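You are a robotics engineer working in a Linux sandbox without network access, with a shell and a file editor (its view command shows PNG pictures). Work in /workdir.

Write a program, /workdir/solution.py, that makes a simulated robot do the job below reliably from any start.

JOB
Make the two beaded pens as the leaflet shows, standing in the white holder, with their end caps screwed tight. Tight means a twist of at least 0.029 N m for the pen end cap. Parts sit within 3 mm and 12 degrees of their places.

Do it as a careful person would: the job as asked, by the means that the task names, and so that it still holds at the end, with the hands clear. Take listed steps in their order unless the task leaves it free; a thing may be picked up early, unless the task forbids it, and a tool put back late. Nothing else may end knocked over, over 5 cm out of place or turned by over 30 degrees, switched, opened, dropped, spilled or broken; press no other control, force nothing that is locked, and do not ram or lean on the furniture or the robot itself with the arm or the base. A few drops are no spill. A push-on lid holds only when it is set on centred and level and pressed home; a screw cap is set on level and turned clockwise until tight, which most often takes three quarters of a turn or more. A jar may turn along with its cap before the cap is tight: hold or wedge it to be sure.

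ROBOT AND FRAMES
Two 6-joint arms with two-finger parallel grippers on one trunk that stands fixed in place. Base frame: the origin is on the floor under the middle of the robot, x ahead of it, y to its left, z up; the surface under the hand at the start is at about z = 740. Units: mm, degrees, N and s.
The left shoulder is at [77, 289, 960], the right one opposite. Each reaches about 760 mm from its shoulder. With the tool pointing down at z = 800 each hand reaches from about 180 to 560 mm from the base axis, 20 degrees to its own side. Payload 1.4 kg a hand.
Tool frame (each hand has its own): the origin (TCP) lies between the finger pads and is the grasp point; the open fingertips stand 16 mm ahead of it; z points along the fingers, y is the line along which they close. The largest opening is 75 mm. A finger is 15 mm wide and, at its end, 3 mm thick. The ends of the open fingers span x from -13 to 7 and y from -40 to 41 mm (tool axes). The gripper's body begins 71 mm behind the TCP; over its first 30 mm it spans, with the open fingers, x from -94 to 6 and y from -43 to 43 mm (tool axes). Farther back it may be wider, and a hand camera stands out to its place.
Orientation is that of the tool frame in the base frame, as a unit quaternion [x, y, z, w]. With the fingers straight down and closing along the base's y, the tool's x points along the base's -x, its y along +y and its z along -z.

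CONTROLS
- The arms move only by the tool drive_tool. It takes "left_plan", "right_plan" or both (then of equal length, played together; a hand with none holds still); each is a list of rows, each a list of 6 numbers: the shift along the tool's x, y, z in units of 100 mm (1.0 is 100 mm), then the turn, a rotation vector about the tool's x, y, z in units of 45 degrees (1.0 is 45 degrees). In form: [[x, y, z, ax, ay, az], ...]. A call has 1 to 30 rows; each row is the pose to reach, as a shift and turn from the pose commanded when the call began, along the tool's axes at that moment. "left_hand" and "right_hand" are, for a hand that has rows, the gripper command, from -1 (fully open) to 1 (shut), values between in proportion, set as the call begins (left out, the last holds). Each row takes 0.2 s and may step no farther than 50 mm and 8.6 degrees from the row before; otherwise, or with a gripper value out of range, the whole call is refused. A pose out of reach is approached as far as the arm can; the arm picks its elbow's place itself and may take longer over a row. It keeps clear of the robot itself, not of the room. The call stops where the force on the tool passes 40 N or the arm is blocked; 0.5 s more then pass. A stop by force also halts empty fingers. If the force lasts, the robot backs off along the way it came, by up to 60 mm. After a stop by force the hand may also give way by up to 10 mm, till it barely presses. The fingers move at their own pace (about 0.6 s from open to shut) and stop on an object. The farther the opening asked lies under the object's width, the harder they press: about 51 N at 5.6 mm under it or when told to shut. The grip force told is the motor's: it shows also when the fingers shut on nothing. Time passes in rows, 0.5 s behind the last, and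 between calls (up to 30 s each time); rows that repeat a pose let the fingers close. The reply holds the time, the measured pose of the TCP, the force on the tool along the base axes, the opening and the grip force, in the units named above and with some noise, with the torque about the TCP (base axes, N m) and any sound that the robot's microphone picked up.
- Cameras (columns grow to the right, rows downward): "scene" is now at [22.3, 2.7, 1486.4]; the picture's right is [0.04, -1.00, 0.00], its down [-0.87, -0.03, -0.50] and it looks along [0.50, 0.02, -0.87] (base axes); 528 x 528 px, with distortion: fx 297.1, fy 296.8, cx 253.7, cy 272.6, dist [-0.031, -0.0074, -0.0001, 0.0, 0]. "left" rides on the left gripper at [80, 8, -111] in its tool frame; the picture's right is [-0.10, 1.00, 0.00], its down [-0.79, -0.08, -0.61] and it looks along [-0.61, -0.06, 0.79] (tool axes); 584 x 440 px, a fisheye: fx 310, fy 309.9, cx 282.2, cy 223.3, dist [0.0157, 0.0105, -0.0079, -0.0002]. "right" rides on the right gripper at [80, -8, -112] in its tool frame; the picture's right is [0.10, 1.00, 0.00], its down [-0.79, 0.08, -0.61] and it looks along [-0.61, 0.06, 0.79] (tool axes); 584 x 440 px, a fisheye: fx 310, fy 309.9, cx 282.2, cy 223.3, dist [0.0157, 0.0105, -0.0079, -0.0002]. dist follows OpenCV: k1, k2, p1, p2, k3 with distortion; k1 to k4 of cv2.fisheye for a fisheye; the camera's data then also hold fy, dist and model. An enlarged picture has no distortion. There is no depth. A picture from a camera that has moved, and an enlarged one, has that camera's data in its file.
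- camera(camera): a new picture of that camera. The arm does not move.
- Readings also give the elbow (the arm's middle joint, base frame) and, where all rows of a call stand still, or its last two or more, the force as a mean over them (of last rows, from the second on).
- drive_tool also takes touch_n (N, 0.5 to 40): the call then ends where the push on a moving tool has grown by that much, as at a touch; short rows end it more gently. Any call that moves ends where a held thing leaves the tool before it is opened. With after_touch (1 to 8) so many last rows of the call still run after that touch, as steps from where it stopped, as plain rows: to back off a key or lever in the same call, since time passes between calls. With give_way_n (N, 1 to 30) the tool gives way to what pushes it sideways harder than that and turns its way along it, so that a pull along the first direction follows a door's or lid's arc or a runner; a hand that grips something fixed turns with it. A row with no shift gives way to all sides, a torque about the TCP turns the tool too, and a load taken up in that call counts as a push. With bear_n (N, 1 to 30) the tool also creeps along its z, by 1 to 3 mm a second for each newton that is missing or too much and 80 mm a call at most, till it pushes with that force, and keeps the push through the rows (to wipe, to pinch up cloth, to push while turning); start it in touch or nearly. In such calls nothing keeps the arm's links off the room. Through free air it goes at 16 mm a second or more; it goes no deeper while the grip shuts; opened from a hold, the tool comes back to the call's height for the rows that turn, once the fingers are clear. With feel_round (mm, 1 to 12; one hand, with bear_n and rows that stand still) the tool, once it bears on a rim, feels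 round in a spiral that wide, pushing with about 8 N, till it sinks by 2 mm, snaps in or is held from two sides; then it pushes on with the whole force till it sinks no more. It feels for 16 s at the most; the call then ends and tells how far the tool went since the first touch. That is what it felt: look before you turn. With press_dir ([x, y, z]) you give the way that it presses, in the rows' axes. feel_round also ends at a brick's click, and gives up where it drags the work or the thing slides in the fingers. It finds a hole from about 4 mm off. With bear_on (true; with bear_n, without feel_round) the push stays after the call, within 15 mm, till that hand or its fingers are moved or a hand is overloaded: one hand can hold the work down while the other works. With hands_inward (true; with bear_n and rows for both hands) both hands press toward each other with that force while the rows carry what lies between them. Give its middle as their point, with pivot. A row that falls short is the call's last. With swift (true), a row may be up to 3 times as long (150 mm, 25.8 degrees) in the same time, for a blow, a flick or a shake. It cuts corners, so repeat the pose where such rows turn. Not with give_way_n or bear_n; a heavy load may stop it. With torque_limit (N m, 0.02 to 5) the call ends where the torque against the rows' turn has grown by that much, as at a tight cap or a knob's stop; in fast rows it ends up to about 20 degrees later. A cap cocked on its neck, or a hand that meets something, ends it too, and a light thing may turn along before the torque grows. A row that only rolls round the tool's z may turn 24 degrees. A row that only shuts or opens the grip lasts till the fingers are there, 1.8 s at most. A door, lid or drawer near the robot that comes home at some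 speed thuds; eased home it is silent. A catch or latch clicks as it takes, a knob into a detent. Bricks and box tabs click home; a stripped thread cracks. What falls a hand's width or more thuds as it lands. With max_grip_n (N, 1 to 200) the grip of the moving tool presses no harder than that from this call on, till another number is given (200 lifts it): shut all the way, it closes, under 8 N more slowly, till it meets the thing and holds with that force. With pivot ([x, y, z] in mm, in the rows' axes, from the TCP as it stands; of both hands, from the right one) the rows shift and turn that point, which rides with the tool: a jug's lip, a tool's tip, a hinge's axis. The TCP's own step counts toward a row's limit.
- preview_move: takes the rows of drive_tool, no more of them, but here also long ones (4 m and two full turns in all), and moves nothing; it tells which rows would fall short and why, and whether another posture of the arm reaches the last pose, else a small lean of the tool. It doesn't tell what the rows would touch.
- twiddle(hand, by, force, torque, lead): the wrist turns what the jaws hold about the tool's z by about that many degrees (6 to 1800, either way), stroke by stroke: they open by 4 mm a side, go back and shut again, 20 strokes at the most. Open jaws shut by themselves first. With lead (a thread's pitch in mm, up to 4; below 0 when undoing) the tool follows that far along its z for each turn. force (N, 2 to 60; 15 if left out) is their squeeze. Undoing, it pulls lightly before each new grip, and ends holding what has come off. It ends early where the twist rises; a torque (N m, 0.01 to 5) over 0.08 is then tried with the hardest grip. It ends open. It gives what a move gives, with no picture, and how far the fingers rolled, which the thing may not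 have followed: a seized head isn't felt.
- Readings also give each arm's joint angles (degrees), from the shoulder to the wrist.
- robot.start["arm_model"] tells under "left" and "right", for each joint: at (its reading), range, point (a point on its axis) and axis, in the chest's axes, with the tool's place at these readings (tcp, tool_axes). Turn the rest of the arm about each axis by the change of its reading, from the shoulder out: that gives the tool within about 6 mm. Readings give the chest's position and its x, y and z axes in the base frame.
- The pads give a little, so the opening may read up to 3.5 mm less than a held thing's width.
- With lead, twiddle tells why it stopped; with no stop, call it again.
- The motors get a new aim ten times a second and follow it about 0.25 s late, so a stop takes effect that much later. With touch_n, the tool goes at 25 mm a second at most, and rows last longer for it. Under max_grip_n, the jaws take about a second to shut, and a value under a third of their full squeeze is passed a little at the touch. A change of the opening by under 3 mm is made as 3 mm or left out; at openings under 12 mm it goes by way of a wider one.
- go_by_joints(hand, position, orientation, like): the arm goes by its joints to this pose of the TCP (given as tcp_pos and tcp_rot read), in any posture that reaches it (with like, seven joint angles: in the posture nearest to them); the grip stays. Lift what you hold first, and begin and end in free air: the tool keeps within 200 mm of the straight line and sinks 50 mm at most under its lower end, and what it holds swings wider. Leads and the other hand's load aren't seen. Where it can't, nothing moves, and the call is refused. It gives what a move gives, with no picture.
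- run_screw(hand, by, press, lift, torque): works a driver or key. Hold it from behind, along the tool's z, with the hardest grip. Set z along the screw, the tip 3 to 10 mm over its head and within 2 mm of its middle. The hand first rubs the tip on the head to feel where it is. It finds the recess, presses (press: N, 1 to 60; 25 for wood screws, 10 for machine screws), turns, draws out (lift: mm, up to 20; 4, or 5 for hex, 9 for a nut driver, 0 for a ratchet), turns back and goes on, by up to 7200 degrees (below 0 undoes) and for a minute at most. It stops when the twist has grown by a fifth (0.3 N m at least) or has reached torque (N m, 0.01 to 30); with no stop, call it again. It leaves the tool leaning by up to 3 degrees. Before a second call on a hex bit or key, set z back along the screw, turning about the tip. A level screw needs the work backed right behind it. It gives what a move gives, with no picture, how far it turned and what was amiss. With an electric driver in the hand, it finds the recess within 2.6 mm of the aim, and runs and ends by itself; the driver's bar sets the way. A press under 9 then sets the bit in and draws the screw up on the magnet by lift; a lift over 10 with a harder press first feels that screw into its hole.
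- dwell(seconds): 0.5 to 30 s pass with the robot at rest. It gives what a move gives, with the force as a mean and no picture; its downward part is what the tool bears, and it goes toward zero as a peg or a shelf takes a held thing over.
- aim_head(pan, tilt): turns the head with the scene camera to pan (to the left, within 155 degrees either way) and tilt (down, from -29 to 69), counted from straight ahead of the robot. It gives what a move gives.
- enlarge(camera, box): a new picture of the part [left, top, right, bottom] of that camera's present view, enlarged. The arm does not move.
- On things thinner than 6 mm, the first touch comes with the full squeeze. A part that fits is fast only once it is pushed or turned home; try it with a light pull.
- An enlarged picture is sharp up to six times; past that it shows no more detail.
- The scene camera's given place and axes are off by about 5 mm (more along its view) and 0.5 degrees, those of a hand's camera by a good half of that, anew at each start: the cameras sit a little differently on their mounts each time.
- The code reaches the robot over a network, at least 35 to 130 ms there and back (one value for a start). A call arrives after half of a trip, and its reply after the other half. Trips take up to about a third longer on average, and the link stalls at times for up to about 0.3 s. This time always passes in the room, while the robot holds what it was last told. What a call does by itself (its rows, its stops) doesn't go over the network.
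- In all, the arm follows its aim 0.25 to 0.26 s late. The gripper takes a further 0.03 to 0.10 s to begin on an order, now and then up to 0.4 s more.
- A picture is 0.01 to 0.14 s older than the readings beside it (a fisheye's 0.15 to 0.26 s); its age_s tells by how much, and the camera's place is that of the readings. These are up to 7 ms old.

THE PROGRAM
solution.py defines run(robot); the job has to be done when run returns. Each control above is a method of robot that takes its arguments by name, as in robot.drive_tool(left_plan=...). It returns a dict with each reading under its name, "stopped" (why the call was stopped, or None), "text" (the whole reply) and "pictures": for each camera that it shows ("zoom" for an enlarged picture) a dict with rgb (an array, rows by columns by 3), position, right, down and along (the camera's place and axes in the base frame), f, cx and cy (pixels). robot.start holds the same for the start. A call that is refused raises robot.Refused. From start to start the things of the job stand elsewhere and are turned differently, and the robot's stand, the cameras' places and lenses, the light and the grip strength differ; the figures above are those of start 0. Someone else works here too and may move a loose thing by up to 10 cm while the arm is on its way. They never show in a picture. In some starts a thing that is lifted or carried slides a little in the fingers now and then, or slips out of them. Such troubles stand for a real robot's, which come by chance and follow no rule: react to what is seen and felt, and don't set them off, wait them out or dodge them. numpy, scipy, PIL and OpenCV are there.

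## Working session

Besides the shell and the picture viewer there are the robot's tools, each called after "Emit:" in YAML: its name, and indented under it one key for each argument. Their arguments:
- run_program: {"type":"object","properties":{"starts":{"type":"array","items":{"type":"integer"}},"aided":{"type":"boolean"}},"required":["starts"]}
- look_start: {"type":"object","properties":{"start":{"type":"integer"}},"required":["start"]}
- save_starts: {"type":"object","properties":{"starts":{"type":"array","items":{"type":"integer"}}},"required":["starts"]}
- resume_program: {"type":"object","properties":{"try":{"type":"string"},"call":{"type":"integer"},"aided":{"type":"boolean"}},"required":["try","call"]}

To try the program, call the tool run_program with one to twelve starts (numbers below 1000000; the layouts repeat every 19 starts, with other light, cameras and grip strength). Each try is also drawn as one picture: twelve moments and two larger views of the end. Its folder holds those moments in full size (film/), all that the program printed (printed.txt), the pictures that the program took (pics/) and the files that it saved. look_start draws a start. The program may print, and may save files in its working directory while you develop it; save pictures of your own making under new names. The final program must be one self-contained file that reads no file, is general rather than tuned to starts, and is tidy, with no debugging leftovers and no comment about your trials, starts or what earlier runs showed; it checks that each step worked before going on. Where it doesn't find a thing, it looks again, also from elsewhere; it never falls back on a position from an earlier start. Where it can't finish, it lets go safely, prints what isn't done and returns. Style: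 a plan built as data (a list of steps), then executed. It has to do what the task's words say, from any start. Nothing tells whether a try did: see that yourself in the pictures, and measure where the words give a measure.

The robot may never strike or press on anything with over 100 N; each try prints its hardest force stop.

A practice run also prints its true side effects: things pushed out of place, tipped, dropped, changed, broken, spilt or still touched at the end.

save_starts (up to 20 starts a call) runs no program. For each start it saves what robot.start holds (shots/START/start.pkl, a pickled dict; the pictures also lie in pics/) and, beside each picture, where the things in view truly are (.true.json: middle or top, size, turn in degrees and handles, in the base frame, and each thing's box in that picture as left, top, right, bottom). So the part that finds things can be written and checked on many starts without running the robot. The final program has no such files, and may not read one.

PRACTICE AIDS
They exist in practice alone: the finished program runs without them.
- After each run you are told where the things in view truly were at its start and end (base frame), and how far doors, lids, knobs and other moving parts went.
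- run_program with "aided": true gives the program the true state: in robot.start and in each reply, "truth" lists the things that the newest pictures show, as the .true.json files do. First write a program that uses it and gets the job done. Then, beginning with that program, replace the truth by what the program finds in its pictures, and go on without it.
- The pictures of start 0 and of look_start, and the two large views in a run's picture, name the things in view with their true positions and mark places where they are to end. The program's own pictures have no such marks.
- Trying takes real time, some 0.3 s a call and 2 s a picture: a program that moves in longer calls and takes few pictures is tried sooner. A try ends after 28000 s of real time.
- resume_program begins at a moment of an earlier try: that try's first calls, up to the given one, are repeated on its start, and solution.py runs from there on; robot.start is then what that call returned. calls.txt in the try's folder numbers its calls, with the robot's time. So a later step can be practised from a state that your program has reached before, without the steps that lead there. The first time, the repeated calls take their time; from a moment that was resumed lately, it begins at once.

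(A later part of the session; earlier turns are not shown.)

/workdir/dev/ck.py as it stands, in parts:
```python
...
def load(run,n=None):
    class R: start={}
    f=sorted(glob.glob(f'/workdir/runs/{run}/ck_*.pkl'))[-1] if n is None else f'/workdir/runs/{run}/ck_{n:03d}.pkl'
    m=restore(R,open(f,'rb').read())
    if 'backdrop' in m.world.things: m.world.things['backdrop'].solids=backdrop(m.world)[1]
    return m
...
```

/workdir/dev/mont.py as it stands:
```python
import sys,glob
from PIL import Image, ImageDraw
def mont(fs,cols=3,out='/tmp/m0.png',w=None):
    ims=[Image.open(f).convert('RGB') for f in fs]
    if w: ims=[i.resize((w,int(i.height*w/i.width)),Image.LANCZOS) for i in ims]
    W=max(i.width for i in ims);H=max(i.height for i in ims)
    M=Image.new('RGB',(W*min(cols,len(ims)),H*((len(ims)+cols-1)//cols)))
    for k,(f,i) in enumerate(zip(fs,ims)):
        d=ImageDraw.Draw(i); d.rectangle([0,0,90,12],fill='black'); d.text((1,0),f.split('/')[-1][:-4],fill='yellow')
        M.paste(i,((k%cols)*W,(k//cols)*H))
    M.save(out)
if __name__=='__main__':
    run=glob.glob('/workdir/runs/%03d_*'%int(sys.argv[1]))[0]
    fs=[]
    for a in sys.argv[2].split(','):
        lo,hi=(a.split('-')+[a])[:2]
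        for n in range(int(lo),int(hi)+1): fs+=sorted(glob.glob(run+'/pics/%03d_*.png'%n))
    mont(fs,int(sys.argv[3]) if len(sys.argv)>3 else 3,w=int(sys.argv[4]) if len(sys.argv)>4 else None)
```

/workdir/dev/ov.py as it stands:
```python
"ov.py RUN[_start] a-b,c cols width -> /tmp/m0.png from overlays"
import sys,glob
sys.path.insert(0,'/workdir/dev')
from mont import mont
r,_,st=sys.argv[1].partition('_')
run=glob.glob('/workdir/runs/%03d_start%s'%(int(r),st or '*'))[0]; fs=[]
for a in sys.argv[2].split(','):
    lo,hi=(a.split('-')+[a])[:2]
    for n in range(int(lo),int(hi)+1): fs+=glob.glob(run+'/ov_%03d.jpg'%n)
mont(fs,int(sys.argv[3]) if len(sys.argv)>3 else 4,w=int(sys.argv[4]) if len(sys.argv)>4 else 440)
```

```bash
cd /workdir; grep -n "TROUBLE\|CHECKPOINT" runs/033_start118/log.txt | tail -12 | cut -c1-120; n=$(grep -m1 TROUBLE runs/033_start118/log.txt | awk '{print $1}'); awk -v a=$((n-12)) -v b=$((n+62)) '$1>=a && $1<=b' runs/033_start118/log.txt | cut -c1-190
```

```text
607:420  633.0 CHECKPOINT stand_pen teal pen
666:455  680.0 CHECKPOINT thread purple round teal pen
723:489  726.6 CHECKPOINT thread blue star teal pen
773:517  766.2 CHECKPOINT thread orange faceted teal pen
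792:529  789.1 TROUBLE the green round slipped out
875:582  855.2 TROUBLE the fingers don't come round the green round
932:626  912.6 TROUBLE the fingers don't come round the green round
989:671  969.7 TROUBLE the fingers don't come round the green round
1046:716 1023.7 TROUBLE the fingers don't come round the green round
1103:760 1078.0 TROUBLE the fingers don't come round the green round
1104:760 1078.0 CHECKPOINT thread green round teal pen
1115:766 1090.5 CHECKPOINT give_up
517  766.2    fit right teal pen OK 0.87 [-0.92  0.36 -0.19  0.16 -0.03  0.06]
517  766.2    fit right orange faceted OK 0.97 [  0.06   0.16  -0.23  -0.35   0.22 -21.99]
517  766.2 CHECKPOINT thread orange faceted teal pen
517  766.2 == thread green round teal pen
517  766.2 == bring green round teal pen
517  766.2 == take_part green round teal pen
517  766.2 == park right
518  771.9 play right 17  at [ 357.5 -338.6 1067.1] err [ 0.63  2.3  -2.04] 0.6 F [0.5, 0.0, -0.9] w 26.4 0.0  
519  773.0 play left 1 {'max_grip_n': 200, 'left_hand': 0.28} at [520.4 -39.3 931.7] err [-1.56 -0.32 -4.64] 0.5 F [2.0, -0.7, 0.6] w 27.4 0.0  
520  777.0 play left 16  at [427.9 252.6 815.8] err [ 0.99 -0.26  1.31] 0.3 F [-1.1, -0.7, 0.5] w 27.4 0.0  
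521  777.0    fit left left OK 0.75 [ 0.56  0.06 -0.69  0.07 -0.02  0.02]
521  777.0    fit left left board OK 0.98 [-2.69  0.52 -1.81 -0.33  0.41  0.21]
522  779.5 play left 7  at [446.1 252.  779.3] err [-1.88 -0.3  -0.8 ] 0.4 F [-0.3, 0.3, 0.6] w 27.4 0.1  
523  780.8 play left 3  at [449.7 252.  778.5] err [-2.11 -0.02 -0.47] 0.3 F [-0.5, 0.1, 0.0] w 27.4 0.0  
524  780.8    fit left green round OK 0.97 [-1.43 -0.03 -0.05  0.08  0.    0.01]
524  780.8 == seize left green round
525  783.4 play left 3 {'max_grip_n': 15, 'left_hand': 1.0} at [450.6 251.5 778.4] err [-1.01  0.48 -0.67] 0.3 F [-1.2, -0.4, 0.0] w 13.7 14.4  
526  783.4    fit left green round OK 0.94 [0.01 0.05 0.02 0.   0.04 0.  ]
527  786.2 play left 9  at [448.3 253.  798.8] err [-1.81  0.91 -4.89] 0.6 F [-0.2, 0.5, 0.7] w 13.7 14.3  
528  786.2    fit left green round OK 0.91 [-0.09  0.07  0.07 -0.02 -0.24  0.01]
529  789.1 play left 17  at [439.9  54.5 910.2] err [-105.45  117.23  -20.47] 7.8 F [-2.2, 1.0, -0.7] w 0.0 0.3 stopped in row 9 (left hand): the held thing left the tool; the commanded pose
529  789.1 TROUBLE the green round slipped out
529  789.1 == recover green round teal pen
529  789.1 == suppose_fall green round teal pen
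529  789.1 == land green round teal pen
529  789.1 == disengage
530  790.0 play left 1  at [440.1  54.8 910.5] err [0.2 0.3 0.3] 0.0 F [0.1, -1.1, 0.2] w 0.0 0.5  
531  790.9 play right 1  at [ 357.9 -337.3 1067.5] err [0.3 1.2 0. ] 0.3 F [-0.2, -0.2, 0.5] w 26.4 0.1  
531  790.9 == find_furniture
531  790.9 == park left
532  794.5 play left 14  at [ 359.1  339.5 1067.7] err [ 2.06 -2.41 -2.33] 0.4 F [-0.2, -0.7, -0.2] w 0.0 0.1  
532  794.5 == park right
535  795.6 == find left board
536  795.6    fit scene left board OK 1.00 [ 0.57  2.35 -0.54 -0.27  0.01 -0.15]
536  795.6 == find right board
537  795.6    fit scene right board OK 0.98 [-1.87  3.66 -0.59 -0.2   0.11  0.1 ]
537  795.6 == find rest
538  795.6    fit scene rest OK 0.99 [ 0.02  5.02  0.56 -0.31 -0.07 -0.4 ]
538  795.6 == find holder
539  795.6    fit scene holder OK 1.00 [ 0.22  1.69  0.5  -0.01 -0.08 -0.39]
539  795.6 == thread green round teal pen
539  795.6 == bring green round teal pen
539  795.6 == take_part green round teal pen
539  795.6 == retrieve green round
539  795.6 == park right
539  795.6 == park left
540  795.6    refined scene green round 1 0.48 [469.09 191.53 763.41] axis [0. 0. 1.]
540  795.6    refined scene green round 1 -0.45 [474.05 193.92 756.25] axis [0.01 0.01 1.  ]
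540  795.6    refined scene green round 1 -0.48 [565.96 -59.57 786.4 ] axis [ 0. -0.  1.]
540  795.6    refined scene green round 1 0.00 [ 180. -480.  747.] axis [0. 0. 1.]
540  795.6    refined scene green round 1 0.00 [ 180. -468.  747.] axis [0. 0. 1.]
540  795.6    refined scene green round 1 0.00 [ 180. -456.  747.] axis [0. 0. 1.]
540  795.6    refined scene green round 1 0.00 [ 180. -444.  747.] axis [0. 0. 1.]
540  795.6    refined scene green round 1 0.00 [ 180. -432.  747.] axis [0. 0. 1.]
540  795.6    refined scene green round 1 0.00 [ 180. -420.  747.] axis [0. 0. 1.]
540  795.6    refined scene green round 1 0.00 [ 180. -408.  747.] axis [0. 0. 1.]
540  795.6 == examine green round
540  795.6 == park right
541  803.2 play left 13  at [478.1 185.6 823.3] err [0.04 4.75 1.64] 0.6 F [-1.5, 0.4, 0.4] w 0.0 0.3  
542  803.2    fit left left OK 0.98 [-0.43  0.01 -0.25 -0.03  0.    0.01]
542  803.2    fit left left board OK 1.00 [-0.34 -3.74 -1.31 -0.46  0.23  0.07]
543  803.2    refined left green round 1 0.41 [467.34 192.24 762.63] axis [0. 0. 1.]
544  807.8 play left 15  at [459.5 188.2 822.9] err [-0.44 -0.89  1.97] 0.2 F [-0.2, 0.3, 0.7] w 0.0 0.2  
545  807.8    fit left left OK 0.98 [-0.41 -0.   -0.25 -0.04  0.01  0.01]
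545  807.8    fit left left board OK 1.00 [ 0.27 -1.38 -0.54 -0.2  -0.03  0.28]
546  807.8    refined left green round 1 0.84 [466.63 192.35 763.06] axis [-0. -0.  1.]
548  816.0 play left 29  at [473.8 186.7 822.4] err [ 0.44 -0.46  0.61] 0.6 F [0.8, 0.8, -0.3] w 0.0 0.2  
549  816.0    fit left left OK 0.98 [-0.35  0.02 -0.18 -0.01 -0.02  0.  ]
549  816.0    fit left left board OK 0.95 [-0.81 -1.83 -0.35 -1.12  0.61  0.27]
550  816.0    refined left green round 1 1.25 [466.34 193.55 762.46] axis [-0. -0.  1.]
551  820.6 play left 15  at [455.  188.  818.9] err [-0.29 -0.32 -2.04] 0.6 F [0.2, -0.6, -0.2] w 0.0 0.4  
552  820.6    fit left left OK 0.93 [-0.4  -0.02 -0.25 -0.01 -0.05  0.  ]
552  820.6    fit left left board OK 0.98 [-2.04  1.04 -0.53 -0.32  0.24  0.19]
553  820.6    refined left green round 1 1.70 [466.58 192.89 762.93] axis [-0. -0.  1.]
553  820.6 == park right
554  824.3 play left 1 {'max_grip_n': 200, 'left_hand': 0.28} at [454.2 186.1 819.4] err [-0.1  -1.12 -1.23] 0.2 F [0.2, -0.8, 0.3] w 27.0 0.1  
556  831.3 play left 28  at [474.2 177.5 818.9] err [ 0.4  -0.72  2.09] 0.8 F [-1.6, 0.4, -0.4] w 27.0 0.0  
557  831.3    fit left left OK 0.77 [ 0.74  0.04 -0.45  0.08 -0.04  0.03]
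557  831.3    fit left green round OK 1.00 [-2.78  1.36  1.3  -0.05  0.08 -0.18]
558  833.7 play left 7  at [466.2 184.9 779.5] err [ 0.31 -2.57  1.96] 0.6 F [-0.4, -0.4, 0.5] w 27.0 0.0  
559  835.1 play left 3  at [466.2 185.4 779. ] err [ 0.86 -5.47  6.15] 0.9 F [1.6, -1.4, 3.8] w 27.0 0.2  
560  836.3 play left 3  at [466.4 185.9 778.5] err [ 1.69 -7.86  9.88] 1.3 F [1.2, -2.2, 5.5] w 27.0 0.2  
561  837.4 play left 2  at [466.4 186.1 778.4] err [ 2.56 -8.9  12.  ] 1.5 F [0.7, -3.5, 5.6] w 27.0 0.3  
562  837.4    fit left green round OK 1.00 [-2.08 -1.72 -1.57 -0.04  0.04  0.01]
563  838.9 play left 2  at [466.7 186.5 776.3] err [ 3.43 -6.75  9.18] 1.6 F [-3.4, -0.5, 4.0] w 27.0 0.1  
564  840.1 play left 3  at [467.2 186.6 776.3] err [ 5.44 -8.9  12.  ] 1.8 F [0.6, -3.2, 6.6] w 26.9 0.0  
565  841.2 play left 2  at [466.8 186.5 776.1] err [ 7.4 -9.1 11.9] 2.1 F [0.1, -2.5, 5.0] w 26.9 0.0  
566  841.2    fit left green round OK 1.00 [-0.89 -0.24  0.15  0.03 -0.06  0.  ]
567  842.5 play left 2  at [466.9 186.6 776.1] err [ 8.79 -8.42 12.07] 2.5 F [0.6, -1.5, 4.0] w 26.9 0.1  
568  843.6 play left 2  at [466.8 186.7 776.1] err [ 9.  -8.9 12. ] 2.6 F [0.6, -2.5, 4.9] w 26.9 0.1  
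569  844.7 play left 2  at [466.8 186.7 776.1] err [ 9. -9. 12.] 2.6 F [1.9, -2.6, 5.1] w 26.9 0.1  
570  844.7    fit left green round OK 1.00 [-0.4  -0.2   0.24  0.04 -0.05 -0.  ]
571  846.0 play left 2  at [466.9 186.8 776. ] err [ 9.68 -8.27 11.91] 2.6 F [0.4, -1.6, 4.3] w 26.9 0.0  
572  847.0 play left 2  at [466.9 186.8 776.1] err [ 9.  -9.  12.1] 2.6 F [0.5, -1.3, 4.0] w 26.9 0.1  
573  848.1 play left 2  at [467.  186.8 776.1] err [ 9.1 -8.9 12. ] 2.7 F [1.3, -2.1, 5.0] w 26.9 0.1  
574  848.1    fit left green round OK 1.00 [-0.31 -0.16 -0.02  0.06 -0.02  0.03]
575  849.5 play left 2  at [466.9 186.7 776.1] err [ 9.74 -8.41 12.04] 2.7 F [1.2, -2.2, 4.6] w 26.9 0.0  
576  850.6 play left 2  at [466.9 186.9 776. ] err [ 9.  -8.8 11.9] 2.7 F [1.2, -1.8, 4.4] w 26.9 0.1  
577  851.7 play left 2  at [466.9 186.9 776. ] err [ 9. -9. 12.] 2.8 F [2.0, -2.4, 4.3] w 26.9 0.0  
578  851.7    fit left green round OK 1.00 [-0.15 -0.16  0.02  0.06 -0.02  0.02]
579  853.0 play left 2  at [466.7 186.7 776.2] err [ 9.49 -8.44 12.03] 2.8 F [1.5, -1.3, 3.7] w 26.9 0.2  
580  854.1 play left 2  at [466.8 186.9 776. ] err [ 9.1 -8.8 11.8] 2.8 F [1.3, -0.5, 4.3] w 26.9 0.1  
581  855.2 play left 2  at [466.7 187.  776. ] err [ 8.9 -8.9 12. ] 2.8 F [-0.8, -1.4, 4.6] w 26.9 0.1  
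582  855.2    fit left green round OK 1.00 [-0.24 -0.01 -0.02  0.05 -0.02  0.02]
582  855.2 TROUBLE the fingers don't come round the green round
582  855.2 == recover green round teal pen
582  855.2 == disengage
583  856.6 play left 2  at [466.8 185.4 777.4] err [ 0.62 -0.8   1.35] 0.4 F [0.1, -0.2, 0.5] w 26.9 0.1  
584  857.4 play right 1  at [ 357.6 -336.6 1066.5] err [ 0.   0.5 -0.1] 0.4 F [0.0, 0.4, 0.5] w 26.4 0.0  
585  858.3 play left 1 {'max_grip_n': 200, 'left_hand': 0.28} at [466.7 185.5 777.2] err [ 0.62 -0.7   1.15] 0.3 F [1.2, 0.3, 0.7] w 26.9 0.1  
586  859.8 play left 4  at [467.9 178.7 815.8] err [-1.51  1.23 -4.07] 0.7 F [-0.1, 0.1, -0.9] w 27.0 0.0  
586  859.8 == find_furniture
586  859.8 == park left
588  867.6 play left 32  at [ 359.5  340.  1068.9] err [ 2.16 -1.22 -0.49] 0.8 F [-1.1, 0.2, -1.5] w 27.0 0.0  
588  867.6 == park right
591  868.7 == find left board
```

```bash
cd /workdir && python3 dev/ov.py 33_118 542,549,553,557,562,582,615,626,660 3 480; awk '$1>=596 && $1<=612' runs/033_start118/log.txt | cut -c1-170
```

```text
596  879.8 play left 14  at [442.  205.7 840.9] err [-1.29  3.05  0.04] 0.6 F [-0.5, 1.5, 0.1] w 27.0 0.1  
597  879.8    fit left left OK 0.76 [ 0.61  0.06 -0.56  0.06  0.01  0.05]
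598  879.8    fit left green round OK 0.93 [ 2.7   0.24  0.33 -0.12 -0.04  0.35]
598  879.8 == thread green round teal pen
598  879.8 == bring green round teal pen
598  879.8 == take_part green round teal pen
598  879.8 == park right
599  883.7 play left 1 {'max_grip_n': 200, 'left_hand': 0.28} at [441.  206.2 840.5] err [-0.8   2.03  0.23] 0.4 F [-0.5, 0.2, 0.0] w 27.0 0.1  
600  888.8 play left 22  at [457.7 172.  815. ] err [-0.23 -0.23  1.28] 0.5 F [-0.7, 0.4, 1.0] w 27.0 0.1  
601  888.8    fit left left OK 0.76 [ 0.67  0.04 -0.44  0.04 -0.03  0.01]
601  888.8    fit left green round OK 1.00 [-0.99  0.23  0.32 -0.02  0.03 -0.1 ]
602  891.3 play left 7  at [461.5 181.7 779.6] err [ 0.29 -4.48  4.6 ] 0.7 F [0.0, -0.7, 2.2] w 27.0 0.0  
603  892.7 play left 4  at [462.8 183.3 776.1] err [ 1.54 -7.4   8.37] 1.1 F [-1.0, -2.1, 5.0] w 27.0 0.2  
604  894.0 play left 3  at [462.8 183.3 775.8] err [ 2.76 -9.   11.8 ] 1.3 F [0.3, -3.8, 5.2] w 27.1 0.3  
605  895.1 play left 2  at [462.8 183.3 775.8] err [ 3.93 -9.   12.  ] 1.5 F [0.8, -4.1, 6.8] w 27.0 0.1  
606  895.1    fit left green round OK 0.98 [-0.18 -0.82 -2.25  0.14 -0.16  0.03]
607  896.4 play left 2  at [461.8 181.7 776.4] err [ 3.38 -8.31 12.01] 1.5 F [-0.5, -2.4, 5.7] w 27.0 0.2  
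608  897.5 play left 2  at [461.8 181.9 776.4] err [ 3.42 -8.8  12.  ] 1.5 F [-0.5, -3.5, 4.2] w 27.0 0.0  
609  898.5 play left 2  at [461.8 181.9 776.4] err [ 3.49 -9.   12.  ] 1.5 F [0.4, -3.0, 5.2] w 27.0 0.0  
610  898.5    fit left green round OK 0.98 [-0.17 -0.17 -0.19  0.19 -0.2   0.04]
611  899.9 play left 2  at [461.8 181.9 776.4] err [ 2.94 -8.23 11.93] 1.5 F [-1.6, -2.0, 4.7] w 27.0 0.4  
612  901.0 play left 2  at [461.9 181.9 776.4] err [ 3.02 -9.   12.  ] 1.5 F [-1.3, -1.6, 4.6] w 27.0 0.0  
```

View /tmp/m0.png

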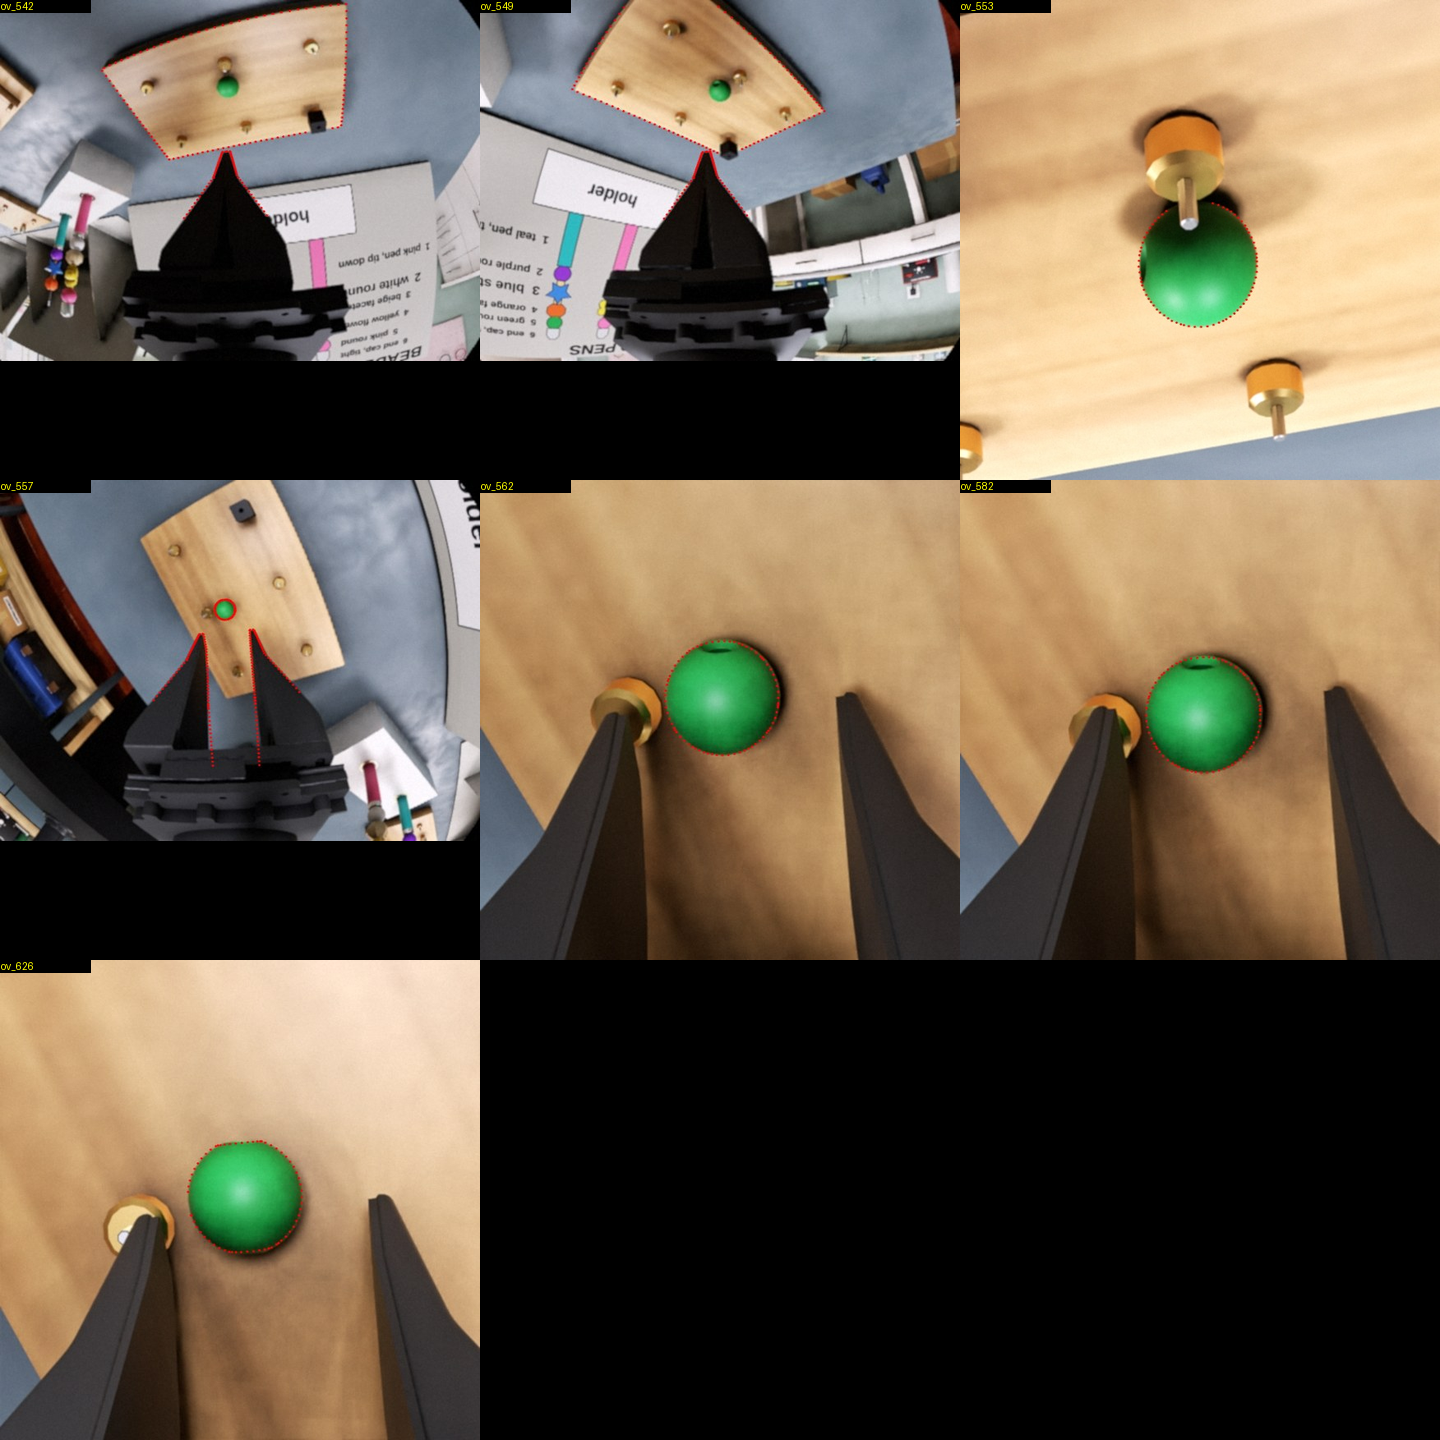

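```bash
cd /workdir && grep -n "TROUBLE\|CHECKPOINT" runs/033_start125/log.txt | tail -12 | cut -c1-120; n=$(grep -m1 TROUBLE runs/033_start125/log.txt | awk '{print $1}'); awk -v a=$((n-24)) -v b=$((n+3)) '$1>=a && $1<=b' runs/033_start125/log.txt | cut -c1-190
```

```text
678:442  649.1 CHECKPOINT thread blue star teal pen
732:470  685.6 CHECKPOINT thread orange faceted teal pen
783:498  726.2 CHECKPOINT thread green round teal pen
981:590  814.3 CHECKPOINT thread right cap teal pen
1016:613  861.2 TROUBLE the right cap is not where it was
1070:644  922.8 TROUBLE the right cap is not where it was
1450:936 1397.0 TROUBLE the right cap is not where it was
1517:976 1478.5 TROUBLE the right cap is not where it was
1578:1010 1556.7 TROUBLE the right cap is not where it was
1650:1047 1629.7 TROUBLE no posture for the right cap
1651:1047 1629.7 CHECKPOINT tighten right cap teal pen
1660:1050 1637.5 CHECKPOINT give_up
589  814.3    fit left teal pen OK 0.93 [ 0.18 -0.25  0.12 -0.37 -0.24  0.06]
589  814.3       plain 0.21 against 0.11
589  814.3    fit left right cap FAIL 0.11 [-0.07  0.05 -0.19 -0.17 -0.26 -0.42]
590  814.3    fit left teal pen OK 0.88 [ 0.23 -0.4  -0.01 -0.27 -0.19  0.08]
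590  814.3       plain 0.00 against 0.69
590  814.3    fit left right cap OK 0.69 [  2.61   2.95 -13.74  -1.66   0.48   0.78]
590  814.3 CHECKPOINT thread right cap teal pen
590  814.3 == tighten right cap teal pen
590  814.3 == thread right cap teal pen
590  814.3 == park left
591  836.9 play left 17  at [ 355.8  345.4 1068.4] err [ 0.63 -0.07 -0.31] 0.2 F [-1.8, -0.2, -1.8] w 31.9 0.0  
592  837.9 play right 1 {'max_grip_n': 200, 'right_hand': 0.31} at [427.1 -10.1 945.4] err [ 1.71  1.11 -1.63] 0.1 F [0.4, 0.7, -0.1] w 26.2 0.1  
593  841.0 play right 12  at [415.9 -17.6 824.4] err [ 0.7   0.22 -0.14] 0.3 F [0.2, 0.0, -0.1] w 26.2 0.0  
594  841.0    fit right right OK 0.77 [ 0.36 -0.1  -0.48 -0.09 -0.05 -0.04]
594  841.0    fit right holder OK 0.77 [ 0.46 -0.01 -0.36 -0.07 -0.11 -0.01]
594  841.0    fit right teal pen OK 0.95 [-0.09  0.9   0.06 -0.13 -0.14 -0.02]
595  843.5 play right 7  at [443.6  10.6 810.9] err [0.11 0.46 1.66] 0.5 F [-0.4, 0.2, 0.8] w 26.2 0.1  
596  844.7 play right 3  at [444.5  11.4 807.2] err [-0.59 -0.19  0.54] 0.3 F [-1.2, -0.8, 0.9] w 26.2 0.0  
597  845.8 play right 2  at [445.4  11.8 807.8] err [-0.14 -0.13 -0.2 ] 0.3 F [0.2, 0.2, 0.3] w 26.2 0.0  
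598  845.8    fit right teal pen OK 0.81 [-2.27 -0.82 -2.49 -0.14 -0.08 -0.02]
599  847.2 play right 3  at [446.1  11.5 810.7] err [ 0.09 -1.51  1.19] 0.3 F [0.7, -0.8, 0.2] w 26.2 0.0  
600  848.3 play right 2  at [445.2  12.9 808.1] err [ 0.63 -0.33  0.81] 0.3 F [-0.2, -0.1, 1.1] w 26.2 0.0  
601  848.3    fit right teal pen OK 0.81 [-0.51 -0.26 -0.4  -0.03  0.01 -0.  ]
601  848.3 == seize right teal pen
602  849.9 play right 3 {'max_grip_n': 200, 'right_hand': 1.0} at [446.3  12.3 808. ] err [ 1.43 -0.63  0.51] 0.3 F [-0.7, -0.2, 1.2] w 10.8 60.5  
603  850.9 play left 1 {'max_grip_n': 200, 'left_hand': 0.36} at [ 356.   345.  1068.6] err [ 0.64 -0.45 -0.02] 0.3 F [0.1, -0.7, 0.8] w 24.0 0.1  
604  854.4 play left 14  at [440.5  34.6 931.4] err [0.55 0.22 2.  ] 0.4 F [-4.3, 1.3, -1.3] w 24.0 0.0  
605  854.4    fit left left FAIL 0.28 [-0.05  0.15  0.01 -0.   -0.01  0.  ]
605  854.4    fit left teal pen OK 0.67 [ 2.21  1.38  1.29 -1.58 -0.86  0.05]
605  854.4    fit left right cap OK 0.93 [-0.74  0.58 -1.42 -0.02 -0.48 -5.16]
606  856.6 play left 6  at [451.8  26.  904.2] err [ 1.11 -1.86  3.27] 0.5 F [-0.4, -1.1, 0.8] w 24.0 0.1  
607  858.0 play left 4  at [451.8  26.6 899.7] err [ 1.7  -1.86  4.75] 0.7 F [-0.5, 0.0, 0.2] w 24.0 0.0  
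608  858.0       plain 0.54 against 0.56
608  858.0    fit left right cap OK 0.56 [ 1.68  1.05  0.46 -0.46  0.04  1.33]
609  859.3 play left 2  at [449.8  27.2 896.4] err [ 0.63 -2.28  2.59] 0.3 F [0.3, -0.6, -0.4] w 24.0 0.0  
610  860.2 play left 2  at [450.   28.8 896.2] err [-0.63 -1.29  0.34] 0.2 F [0.0, -0.4, -0.7] w 24.0 0.0  
611  861.2 play left 2  at [452.   27.5 900.1] err [ 0.19 -1.48  1.91] 0.4 F [-1.5, 0.6, -0.3] w 24.0 0.0  
612  861.2       plain 0.46 against 0.37
612  861.2    fit left right cap FAIL 0.37 [ 1.82 -0.15  0.77 -0.27  0.21 -0.62]
613  861.2       plain 0.42 against 0.41
613  861.2    fit left right cap FAIL 0.41 [ 1.91  1.55  1.16 -0.14  0.15  2.45]
613  861.2 TROUBLE the right cap is not where it was
613  861.2 == recover right cap teal pen
613  861.2 == disengage
614  862.5 play left 1  at [453.   25.8 901.1] err [ 0.45 -1.78  1.73] 0.2 F [-3.3, 1.4, -0.9] w 24.0 0.1  
615  863.3 play right 1  at [446.5  12.3 807.9] err [0. 0. 0.] 0.0 F [-1.4, -0.7, 2.4] w 10.8 60.4  
616  864.6 play left 1 {'max_grip_n': 200, 'left_hand': 0.31} at [453.7  25.6 901.9] err [ 1.05 -1.98  2.53] 0.2 F [0.6, -0.1, 0.1] w 26.9 0.0  
```

```bash
cd /workdir && awk '$1>=510 && $1<=589' runs/033_start125/log.txt | grep -v "   fit\|plain" | cut -c1-150
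```

```text
510  744.5 play right 3 {'max_grip_n': 15, 'right_hand': 1.0} at [ 427.9 -183.   777.1] err [ 1.63 -0.42  0.94] 0.2 F [-0.3, -0.3, 1.1] w 11.0 22.4  
512  747.3 play right 10  at [ 425.7 -184.1  797.8] err [-1.61 -1.2  -3.85] 0.6 F [0.5, -0.1, -1.0] w 11.0 22.8  
514  750.6 play right 12  at [449.8  13.1 930.2] err [ 1.51 -1.82  2.12] 0.5 F [-0.1, -0.1, 1.0] w 11.0 22.6  
515  754.8 play left 17  at [398.9  85.2 948.7] err [-0.56  2.34 -0.64] 0.9 F [-0.6, 1.0, 0.0] w 31.9 0.0  
517  754.8 WATCHED [ 0.56 -2.58 17.31] lean 3.1 lift 0.1
517  754.8 == enter right right cap teal pen
518  757.2 play right 5  at [450.2  16.4 921.4] err [ 1.92 -0.26  3.45] 0.4 F [0.3, -0.5, -0.7] w 11.0 22.7  
519  758.4 play right 3  at [448.1  14.8 914.6] err [ 0.86 -0.45  0.73] 0.0 F [-0.7, -0.1, 0.0] w 11.0 23.0  
520  759.4 play right 2  at [448.8  14.4 915.1] err [ 0.27 -0.85 -1.41] 0.2 F [-3.8, -2.0, -1.5] w 11.0 21.9  
522  759.4 WATCHED [-1.32 -0.64  1.58] lean 4.2 lift 0.5
523  761.9 play right 5  at [448.9  15.3 917.3] err [-0.03  0.91 -3.62] 0.5 F [1.1, 0.7, 0.0] w 11.0 22.8  
524  762.9 play right 2  at [449.2  14.8 917.2] err [ 0.27  1.2  -3.82] 0.5 F [1.4, -0.2, 0.0] w 11.0 22.8  
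526  762.9 WATCHED [0.01 1.67 5.18] lean 1.4 lift 0.2
527  764.6 play right 2  at [448.2  14.7 917.4] err [-0.33  0.87 -4.32] 0.6 F [1.2, -0.4, 0.0] w 11.0 22.5  
528  765.6 play right 2  at [448.9  13.6 917.3] err [-0.35  0.18 -4.52] 0.6 F [0.7, 0.6, 0.0] w 11.0 21.9  
530  765.6 WATCHED [-0.01 -1.17  4.59] lean 1.3 lift 0.2
531  768.0 play right 5  at [449.8  15.2 913.4] err [0.55 0.61 1.68] 0.2 F [0.0, 0.2, 0.7] w 11.0 22.3  
532  769.4 play right 4  at [453.1  17.  912.2] err [4.67 3.55 7.26] 1.3 F [0.8, 0.4, 2.2] w 11.0 22.3  
534  769.4 WATCHED [ 3.8   3.04 -0.23] lean 0.8 lift -0.0
535  772.4 play right 8  at [449.2  13.6 917.9] err [ 0.15  0.18 -5.92] 0.5 F [0.1, 1.3, -1.0] w 11.0 22.6  
537  772.4 WATCHED [1.71 0.54 4.58] lean 1.0 lift 0.8
538  774.2 play right 2  at [448.8  14.  918.7] err [ 1.46  1.12 -4.92] 0.4 F [-0.8, 0.4, 0.3] w 11.0 22.3  
539  775.2 play right 2  at [447.1  11.8 920.1] err [ 1.24  0.5  -3.52] 0.4 F [0.4, 1.3, -0.8] w 11.0 22.7  
540  776.2 play right 2  at [446.9  11.8 918.8] err [ 1.04 -0.11 -2.22] 0.4 F [1.3, 0.9, 0.0] w 11.0 22.3  
542  776.2 WATCHED [-0.84 -2.08  5.95] lean 2.6 lift 0.4
543  778.0 play right 2  at [446.2  13.7 918.6] err [-0.69 -0.19 -1.07] 0.3 F [-1.7, -2.3, -1.3] w 11.0 22.5  
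544  779.0 play right 2  at [447.3  13.1 918.2] err [-0.97 -0.79 -0.06] 0.2 F [-1.0, -1.3, 0.2] w 11.0 22.6  
546  779.0 WATCHED [-0.39 -1.51  5.7 ] lean 3.8 lift -0.1
547  780.9 play right 2  at [447.9  14.2 917.5] err [-0.86 -1.1  -0.86] 0.2 F [-2.4, -0.1, 0.0] w 11.0 22.7  
549  780.9 WATCHED [-0.05 -1.59  4.9 ] lean 1.7 lift -0.2
550  783.2 play right 5  at [451.4  17.9 912.1] err [2.34 1.21 4.14] 0.7 F [-2.1, -1.5, 0.5] w 11.0 21.9  
551  784.6 play right 4  at [453.7  18.9 911.9] err [ 7.73  4.96 10.  ] 2.3 F [1.2, 1.1, 2.6] w 11.0 22.3  
553  784.6 WATCHED [ 5.28  3.83 -0.29] lean 4.5 lift 0.2
554  787.6 play right 8  at [449.9  15.1 920.2] err [ 0.94 -0.2   0.04] 0.2 F [-1.1, -0.1, -0.6] w 11.0 22.3  
556  787.6 WATCHED [3.9  2.1  6.46] lean 4.1 lift 0.9
557  789.5 play right 3  at [447.1  13.3 921.6] err [0.36 0.35 0.4 ] 0.5 F [-1.2, -0.6, -0.2] w 11.0 23.0  
558  790.7 play right 3  at [447.3  13.  918.2] err [0.46 0.05 0.8 ] 0.2 F [-0.8, -1.1, 0.3] w 11.0 22.7  
560  790.7 WATCHED [ 0.92 -0.48  4.46] lean 0.9 lift 0.9
561  793.0 play right 5  at [448.1  14.  912.4] err [1.16 1.15 5.06] 0.5 F [0.1, -0.2, 0.5] w 11.0 22.9  
562  794.2 play right 3  at [451.4  16.2 911.7] err [5.09 4.42 9.26] 1.6 F [0.5, 2.0, 1.9] w 11.0 22.1  
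564  794.2 WATCHED [ 4.62  3.96 -1.35] lean 2.8 lift 0.6
565  797.0 play right 7  at [447.   13.5 918.1] err [ 0.46  0.45 -1.3 ] 0.3 F [-0.2, -0.7, -0.5] w 11.0 22.3  
567  797.0 WATCHED [2.73 2.51 2.81] lean 2.1 lift 2.2
568  798.9 play right 3  at [444.2  11.9 916.7] err [ 1.24  0.99 -4.08] 0.4 F [1.8, 2.0, -0.5] w 11.0 22.7  
569  799.9 play right 2  at [444.   10.9 919.2] err [ 1.69  0.99 -3.9 ] 0.3 F [0.7, 0.2, 0.1] w 11.0 22.4  
571  799.9 WATCHED [-0.84 -0.48  4.22] lean 2.3 lift 2.3
572  801.7 play right 2  at [443.9  11.2 919.1] err [ 1.49  0.35 -4.  ] 0.5 F [0.0, 0.5, -0.7] w 11.0 21.8  
574  801.7 WATCHED [-1.05 -0.7   4.41] lean 2.7 lift 2.1
575  803.3 play right 2  at [443.7  11.7 919.9] err [ 0.79 -0.32 -3.3 ] 0.5 F [-0.1, -0.7, -1.2] w 11.0 22.6  
577  803.3 WATCHED [-1.09 -0.72  5.37] lean 2.9 lift 2.0
578  805.6 play right 5  at [443.5  13.1 914.4] err [ 0.39 -0.01  1.2 ] 0.3 F [0.0, -0.6, -0.1] w 11.0 22.0  
579  806.9 play right 3  at [445.2  13.9 912. ] err [1.99 0.89 4.4 ] 0.6 F [0.9, 0.5, 0.6] w 11.0 23.0  
581  806.9 WATCHED [ 0.55  2.32 -2.41] lean 3.8 lift 2.1
582  809.2 play right 4  at [448.6  15.9 911.6] err [5.89 5.51 9.93] 1.9 F [1.6, 0.3, 3.4] w 11.0 23.0  
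583  810.4 play right 3  at [448.   14.6 911.2] err [ 8.3  7.6 11.8] 2.7 F [0.2, -0.5, 2.6] w 11.0 22.6  
584  811.4 play right 2  at [447.3  13.5 911.4] err [ 8.3  7.9 12.2] 2.9 F [0.2, 0.7, 2.7] w 11.0 22.3  
584  811.4 == land teal pen holder
586  811.4 WATCHED [-1.43 -0.35 -2.72] lean 5.6 lift 0.1
586  811.4 == release right cap teal pen
587  813.1 play right 1 {'max_grip_n': 200, 'right_hand': 0.2} at [442.4  10.  904.8] err [4.  4.8 6.3] 1.7 F [0.2, 0.5, 0.5] w 30.0 0.0  heard: thud
587  813.1 == land right cap teal pen
588  814.3 play right 3  at [427.4  -9.3 945.9] err [ 2.01  2.01 -1.03] 0.3 F [-0.2, 0.6, 0.6] w 30.0 0.0  
```

```bash
cd /workdir && python3 - <<'EOF'
import cv2,numpy as np,glob
run='runs/033_start125'
fs=sorted(glob.glob(run+'/pics/*.png'))
import pickle
R=pickle.load(open(run+'/rec.pkl','rb'))
k=0; idx={}
print(len(fs),fs[:5])
EOF
python3 dev/ov.py 33_125 530,534,549,553,564,567,577,581,586,589,590,605 4 400
```

```text
349 ['runs/033_start125/pics/000_left.png', 'runs/033_start125/pics/000_right.png', 'runs/033_start125/pics/000_scene.png', 'runs/033_start125/pics/005_scene.png', 'runs/033_start125/pics/006_zoom.png']
```

View /tmp/m0.png

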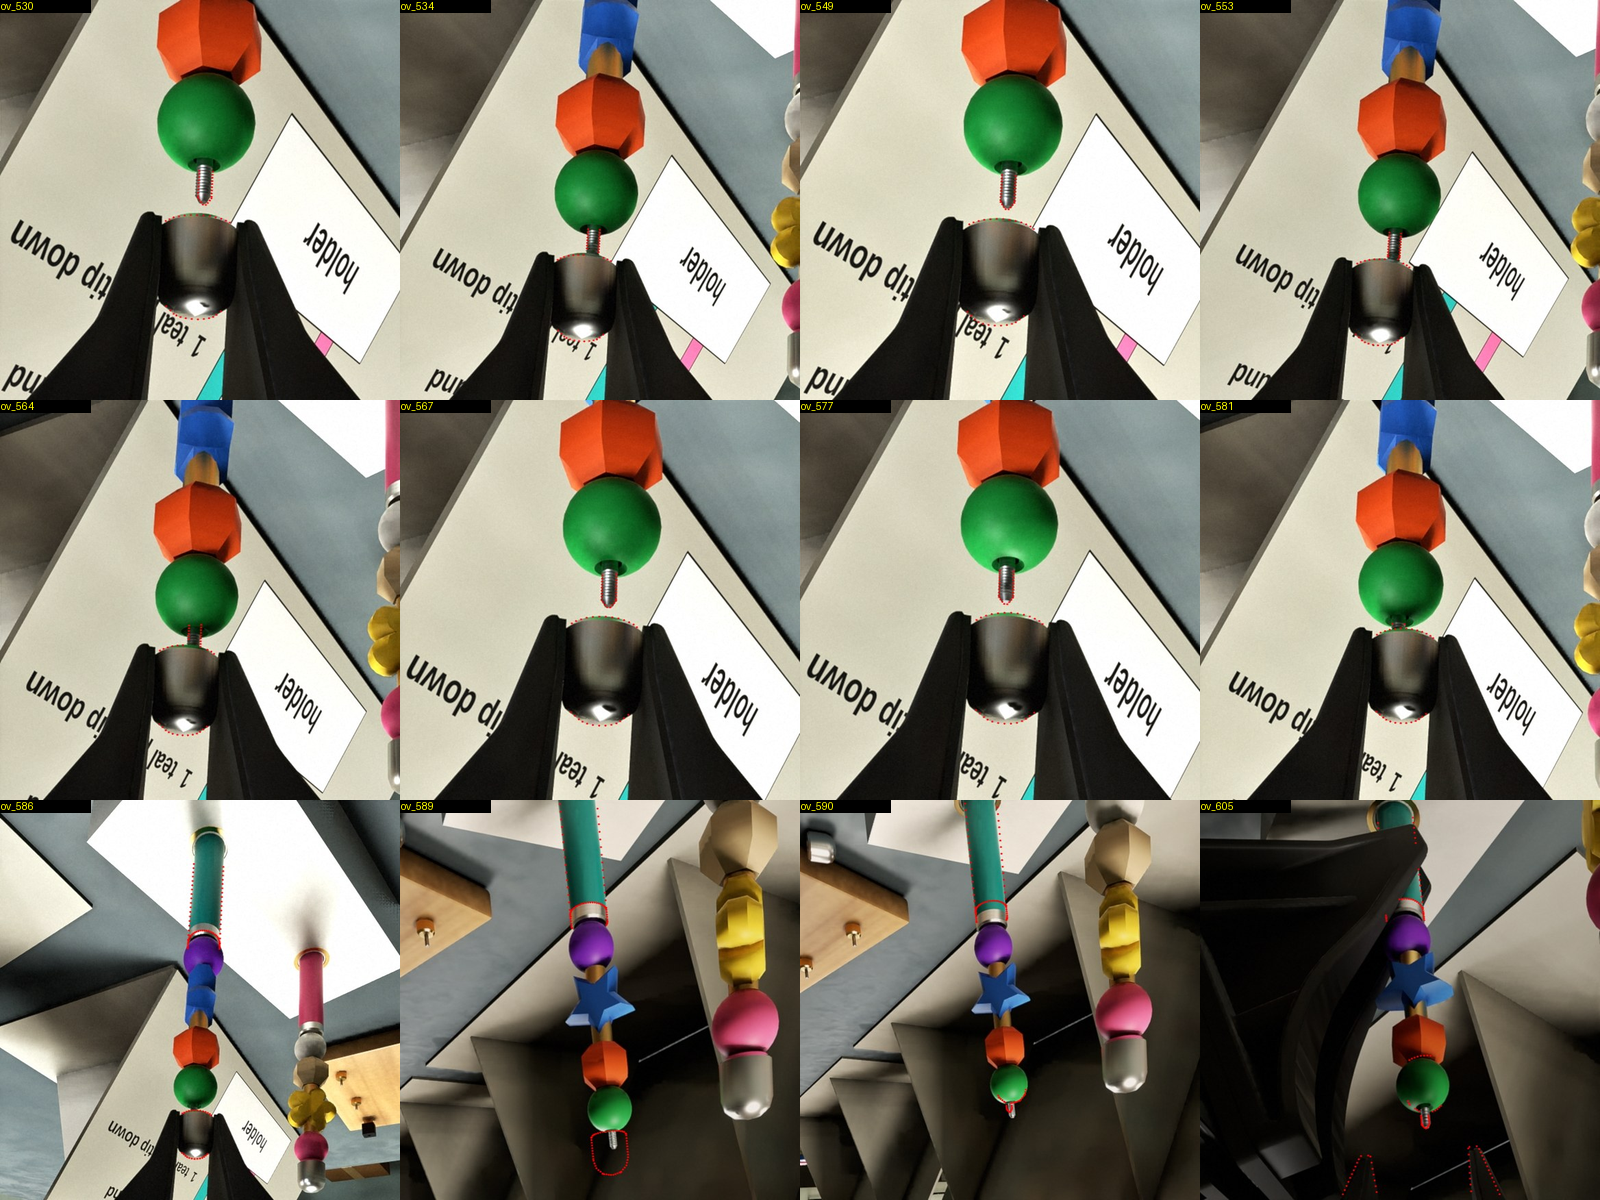

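```bash
cd /workdir && cat > dev/raw.py <<'EOF'
"raw.py RUN_START calls cols width -> /tmp/m0.png : the raw pictures of these calls"
import cv2,numpy as np,glob,pickle,sys
a,b=sys.argv[1].split('_'); run=f'/workdir/runs/{int(a):03d}_start{b}'
R=pickle.load(open(run+'/rec.pkl','rb')); fs=[f for f in sorted(glob.glob(run+'/pics/*.png')) if not f.split('/')[-1].startswith('000')]
first=int(open(run+'/log.txt').readline().split()[0]) if len(sys.argv)<=5 else int(sys.argv[5])
calls=[i for i,r in enumerate(R) if r[0] in('camera','enlarge')]
fs=fs[len(fs)-len(calls):]; m=dict(zip(calls,fs)); w=int(sys.argv[4]); c=int(sys.argv[3]); ims=[]
off=int(sys.argv[5]) if len(sys.argv)>5 else 0
for n in map(int,sys.argv[2].split(',')):
    im=cv2.imread(m[n-off]); im=cv2.resize(im,(w,int(w*im.shape[0]/im.shape[1])),interpolation=cv2.INTER_AREA); im=np.pad(im,((0,max(0,w-im.shape[0])),(0,0),(0,0)))[:w]
    im=((im/255)**.7*255).astype(np.uint8); cv2.putText(im,str(n),(3,14),0,.5,(0,255,255),1); ims.append(im)
ims+=[ims[0]*0]*(-len(ims)%c); cv2.imwrite('/tmp/m0.png',np.vstack([np.hstack(ims[i:i+c]) for i in range(0,len(ims),c)]))
EOF
python3 dev/raw.py 33_125 529,533,548,552,559,563,566,576,580,585 5 340; awk '$1==530 || $1==534 || $1==560|| $1==564|| $1==567|| $1==577|| $1==581|| $1==586' runs/033_start125/log.txt | cut -c1-150
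```

```text
530  765.6    fit left green round OK 0.87 [-0.21  0.13  0.12 -0.02 -0.11 -0.28]
530  765.6    fit left teal pen OK 1.00 [-0.05 -0.02  0.06  0.   -0.02 -0.01]
530  765.6    fit left right cap OK 1.00 [-0.12  0.08  0.01 -0.15  0.02  0.06]
530  765.6    fit right teal pen OK 0.96 [-0.05 -0.04 -0.2  -0.07  0.06 -0.02]
530  765.6    fit right right cap OK 0.73 [-0.35  0.04 -0.06 -0.   -0.28  0.02]
530  765.6 WATCHED [-0.01 -1.17  4.59] lean 1.3 lift 0.2
534  769.4    fit left green round OK 0.85 [ 0.54  3.45 -0.13  0.05 -0.05  0.11]
534  769.4    fit left teal pen OK 0.54 [ 0.26  0.32 -0.06  0.07  0.01  0.15]
534  769.4       plain 0.00 against 0.00
534  769.4    fit left right cap FAIL 0.00 [-1.91 -0.07  0.36 -0.81  0.06 -0.9 ]
534  769.4    fit right teal pen OK 1.00 [ 0.29  0.16  0.01 -0.04  0.06  0.01]
534  769.4    fit right right cap OK 0.92 [ 0.21  0.01 -0.04 -0.03 -0.04 -0.01]
534  769.4 WATCHED [ 3.8   3.04 -0.23] lean 0.8 lift -0.0
560  790.7    fit left green round OK 0.92 [-0.21 -0.21  0.01  0.02 -0.06 -0.06]
560  790.7    fit left teal pen OK 0.96 [-0.1   0.07 -0.05 -0.02 -0.06 -0.03]
560  790.7       plain 0.00 against 0.00
560  790.7    fit left right cap FAIL 0.00 [0. 0. 0. 0. 0. 0.]
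560  790.7    fit right teal pen OK 1.00 [ 0.1  -0.09  0.26  0.01 -0.01 -0.06]
560  790.7    fit right right cap OK 0.96 [ 0.23  0.   -0.08 -0.04 -1.02 -0.03]
560  790.7 WATCHED [ 0.92 -0.48  4.46] lean 0.9 lift 0.9
564  794.2    fit left green round OK 0.85 [0.8  5.   0.01 0.1  0.09 0.21]
564  794.2    fit left teal pen OK 0.46 [ 0.41  2.92 -0.38  0.78  0.44  0.13]
564  794.2       plain 0.00 against 0.00
564  794.2    fit left right cap FAIL 0.00 [0. 0. 0. 0. 0. 0.]
564  794.2    fit right teal pen OK 0.80 [ 0.24  0.35 -0.01 -0.22  0.23  0.05]
564  794.2    fit right right cap OK 1.00 [ 0.26 -0.01 -0.12 -0.02 -0.54 -0.02]
564  794.2 WATCHED [ 4.62  3.96 -1.35] lean 2.8 lift 0.6
567  797.0    fit left green round OK 0.76 [-1.45 -4.46  0.38  1.25 -0.11 -0.26]
567  797.0    fit left teal pen OK 1.00 [-0.46  0.84 -0.17 -0.4  -0.25 -0.01]
567  797.0       plain 0.34 against 0.33
567  797.0    fit left right cap FAIL 0.33 [-5.16  0.68  0.47 -0.02  0.96 -0.2 ]
567  797.0    fit right teal pen OK 1.00 [-0.32  0.11  1.73 -0.24  0.15 -0.04]
567  797.0    fit right right cap OK 0.96 [ 0.25  0.   -0.04 -0.02 -1.33 -0.04]
567  797.0 WATCHED [2.73 2.51 2.81] lean 2.1 lift 2.2
577  803.3    fit left green round OK 0.78 [ 0.03 -1.49  0.01 -0.18 -0.03 -0.07]
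577  803.3    fit left teal pen OK 1.00 [-0.44  0.48 -0.05 -0.26 -0.15  0.01]
577  803.3       plain 0.00 against 0.00
577  803.3    fit left right cap FAIL 0.00 [-4.67 -0.71  1.96 -1.03 -1.08 -0.56]
577  803.3    fit right teal pen OK 0.94 [-0.05 -0.63 -0.07  0.09 -0.02  0.  ]
577  803.3    fit right right cap OK 0.94 [ 0.12  0.04 -0.02 -0.01 -0.31 -0.02]
577  803.3 WATCHED [-1.09 -0.72  5.37] lean 2.9 lift 2.0
581  806.9    fit left green round OK 0.84 [ 0.44  0.42  0.04  0.03 -0.01  0.02]
581  806.9    fit left teal pen OK 0.59 [-4.3   4.04  0.06  1.68  1.65  1.22]
581  806.9       plain 0.00 against 0.00
581  806.9    fit left right cap FAIL 0.00 [-6.02  0.76  3.47  0.61 -1.45 -0.91]
581  806.9    fit right teal pen OK 0.52 [-0.36  1.85 -1.52 -0.03 -0.21 -0.48]
581  806.9    fit right right cap OK 0.96 [ 0.13  0.02 -0.03 -0.01 -0.24 -0.02]
581  806.9 WATCHED [ 0.55  2.32 -2.41] lean 3.8 lift 2.1
586  811.4    fit left green round OK 0.86 [-0.1  -2.46  1.89  0.65 -0.17 -0.12]
586  811.4    fit left teal pen OK 0.86 [ 1.22 -2.18 -0.03 -1.09 -0.62  0.02]
586  811.4       plain 0.00 against 0.00
586  811.4    fit left right cap FAIL 0.00 [-3.3   0.55  1.53 -0.4   0.58 -1.34]
586  811.4    fit right teal pen OK 0.98 [-2.03  1.83  0.65  0.09  0.53 -0.02]
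586  811.4    fit right right cap OK 0.96 [ 0.19  0.   -0.12 -0.01  0.13 -0.01]
586  811.4 WATCHED [-1.43 -0.35 -2.72] lean 5.6 lift 0.1
586  811.4 == release right cap teal pen
```

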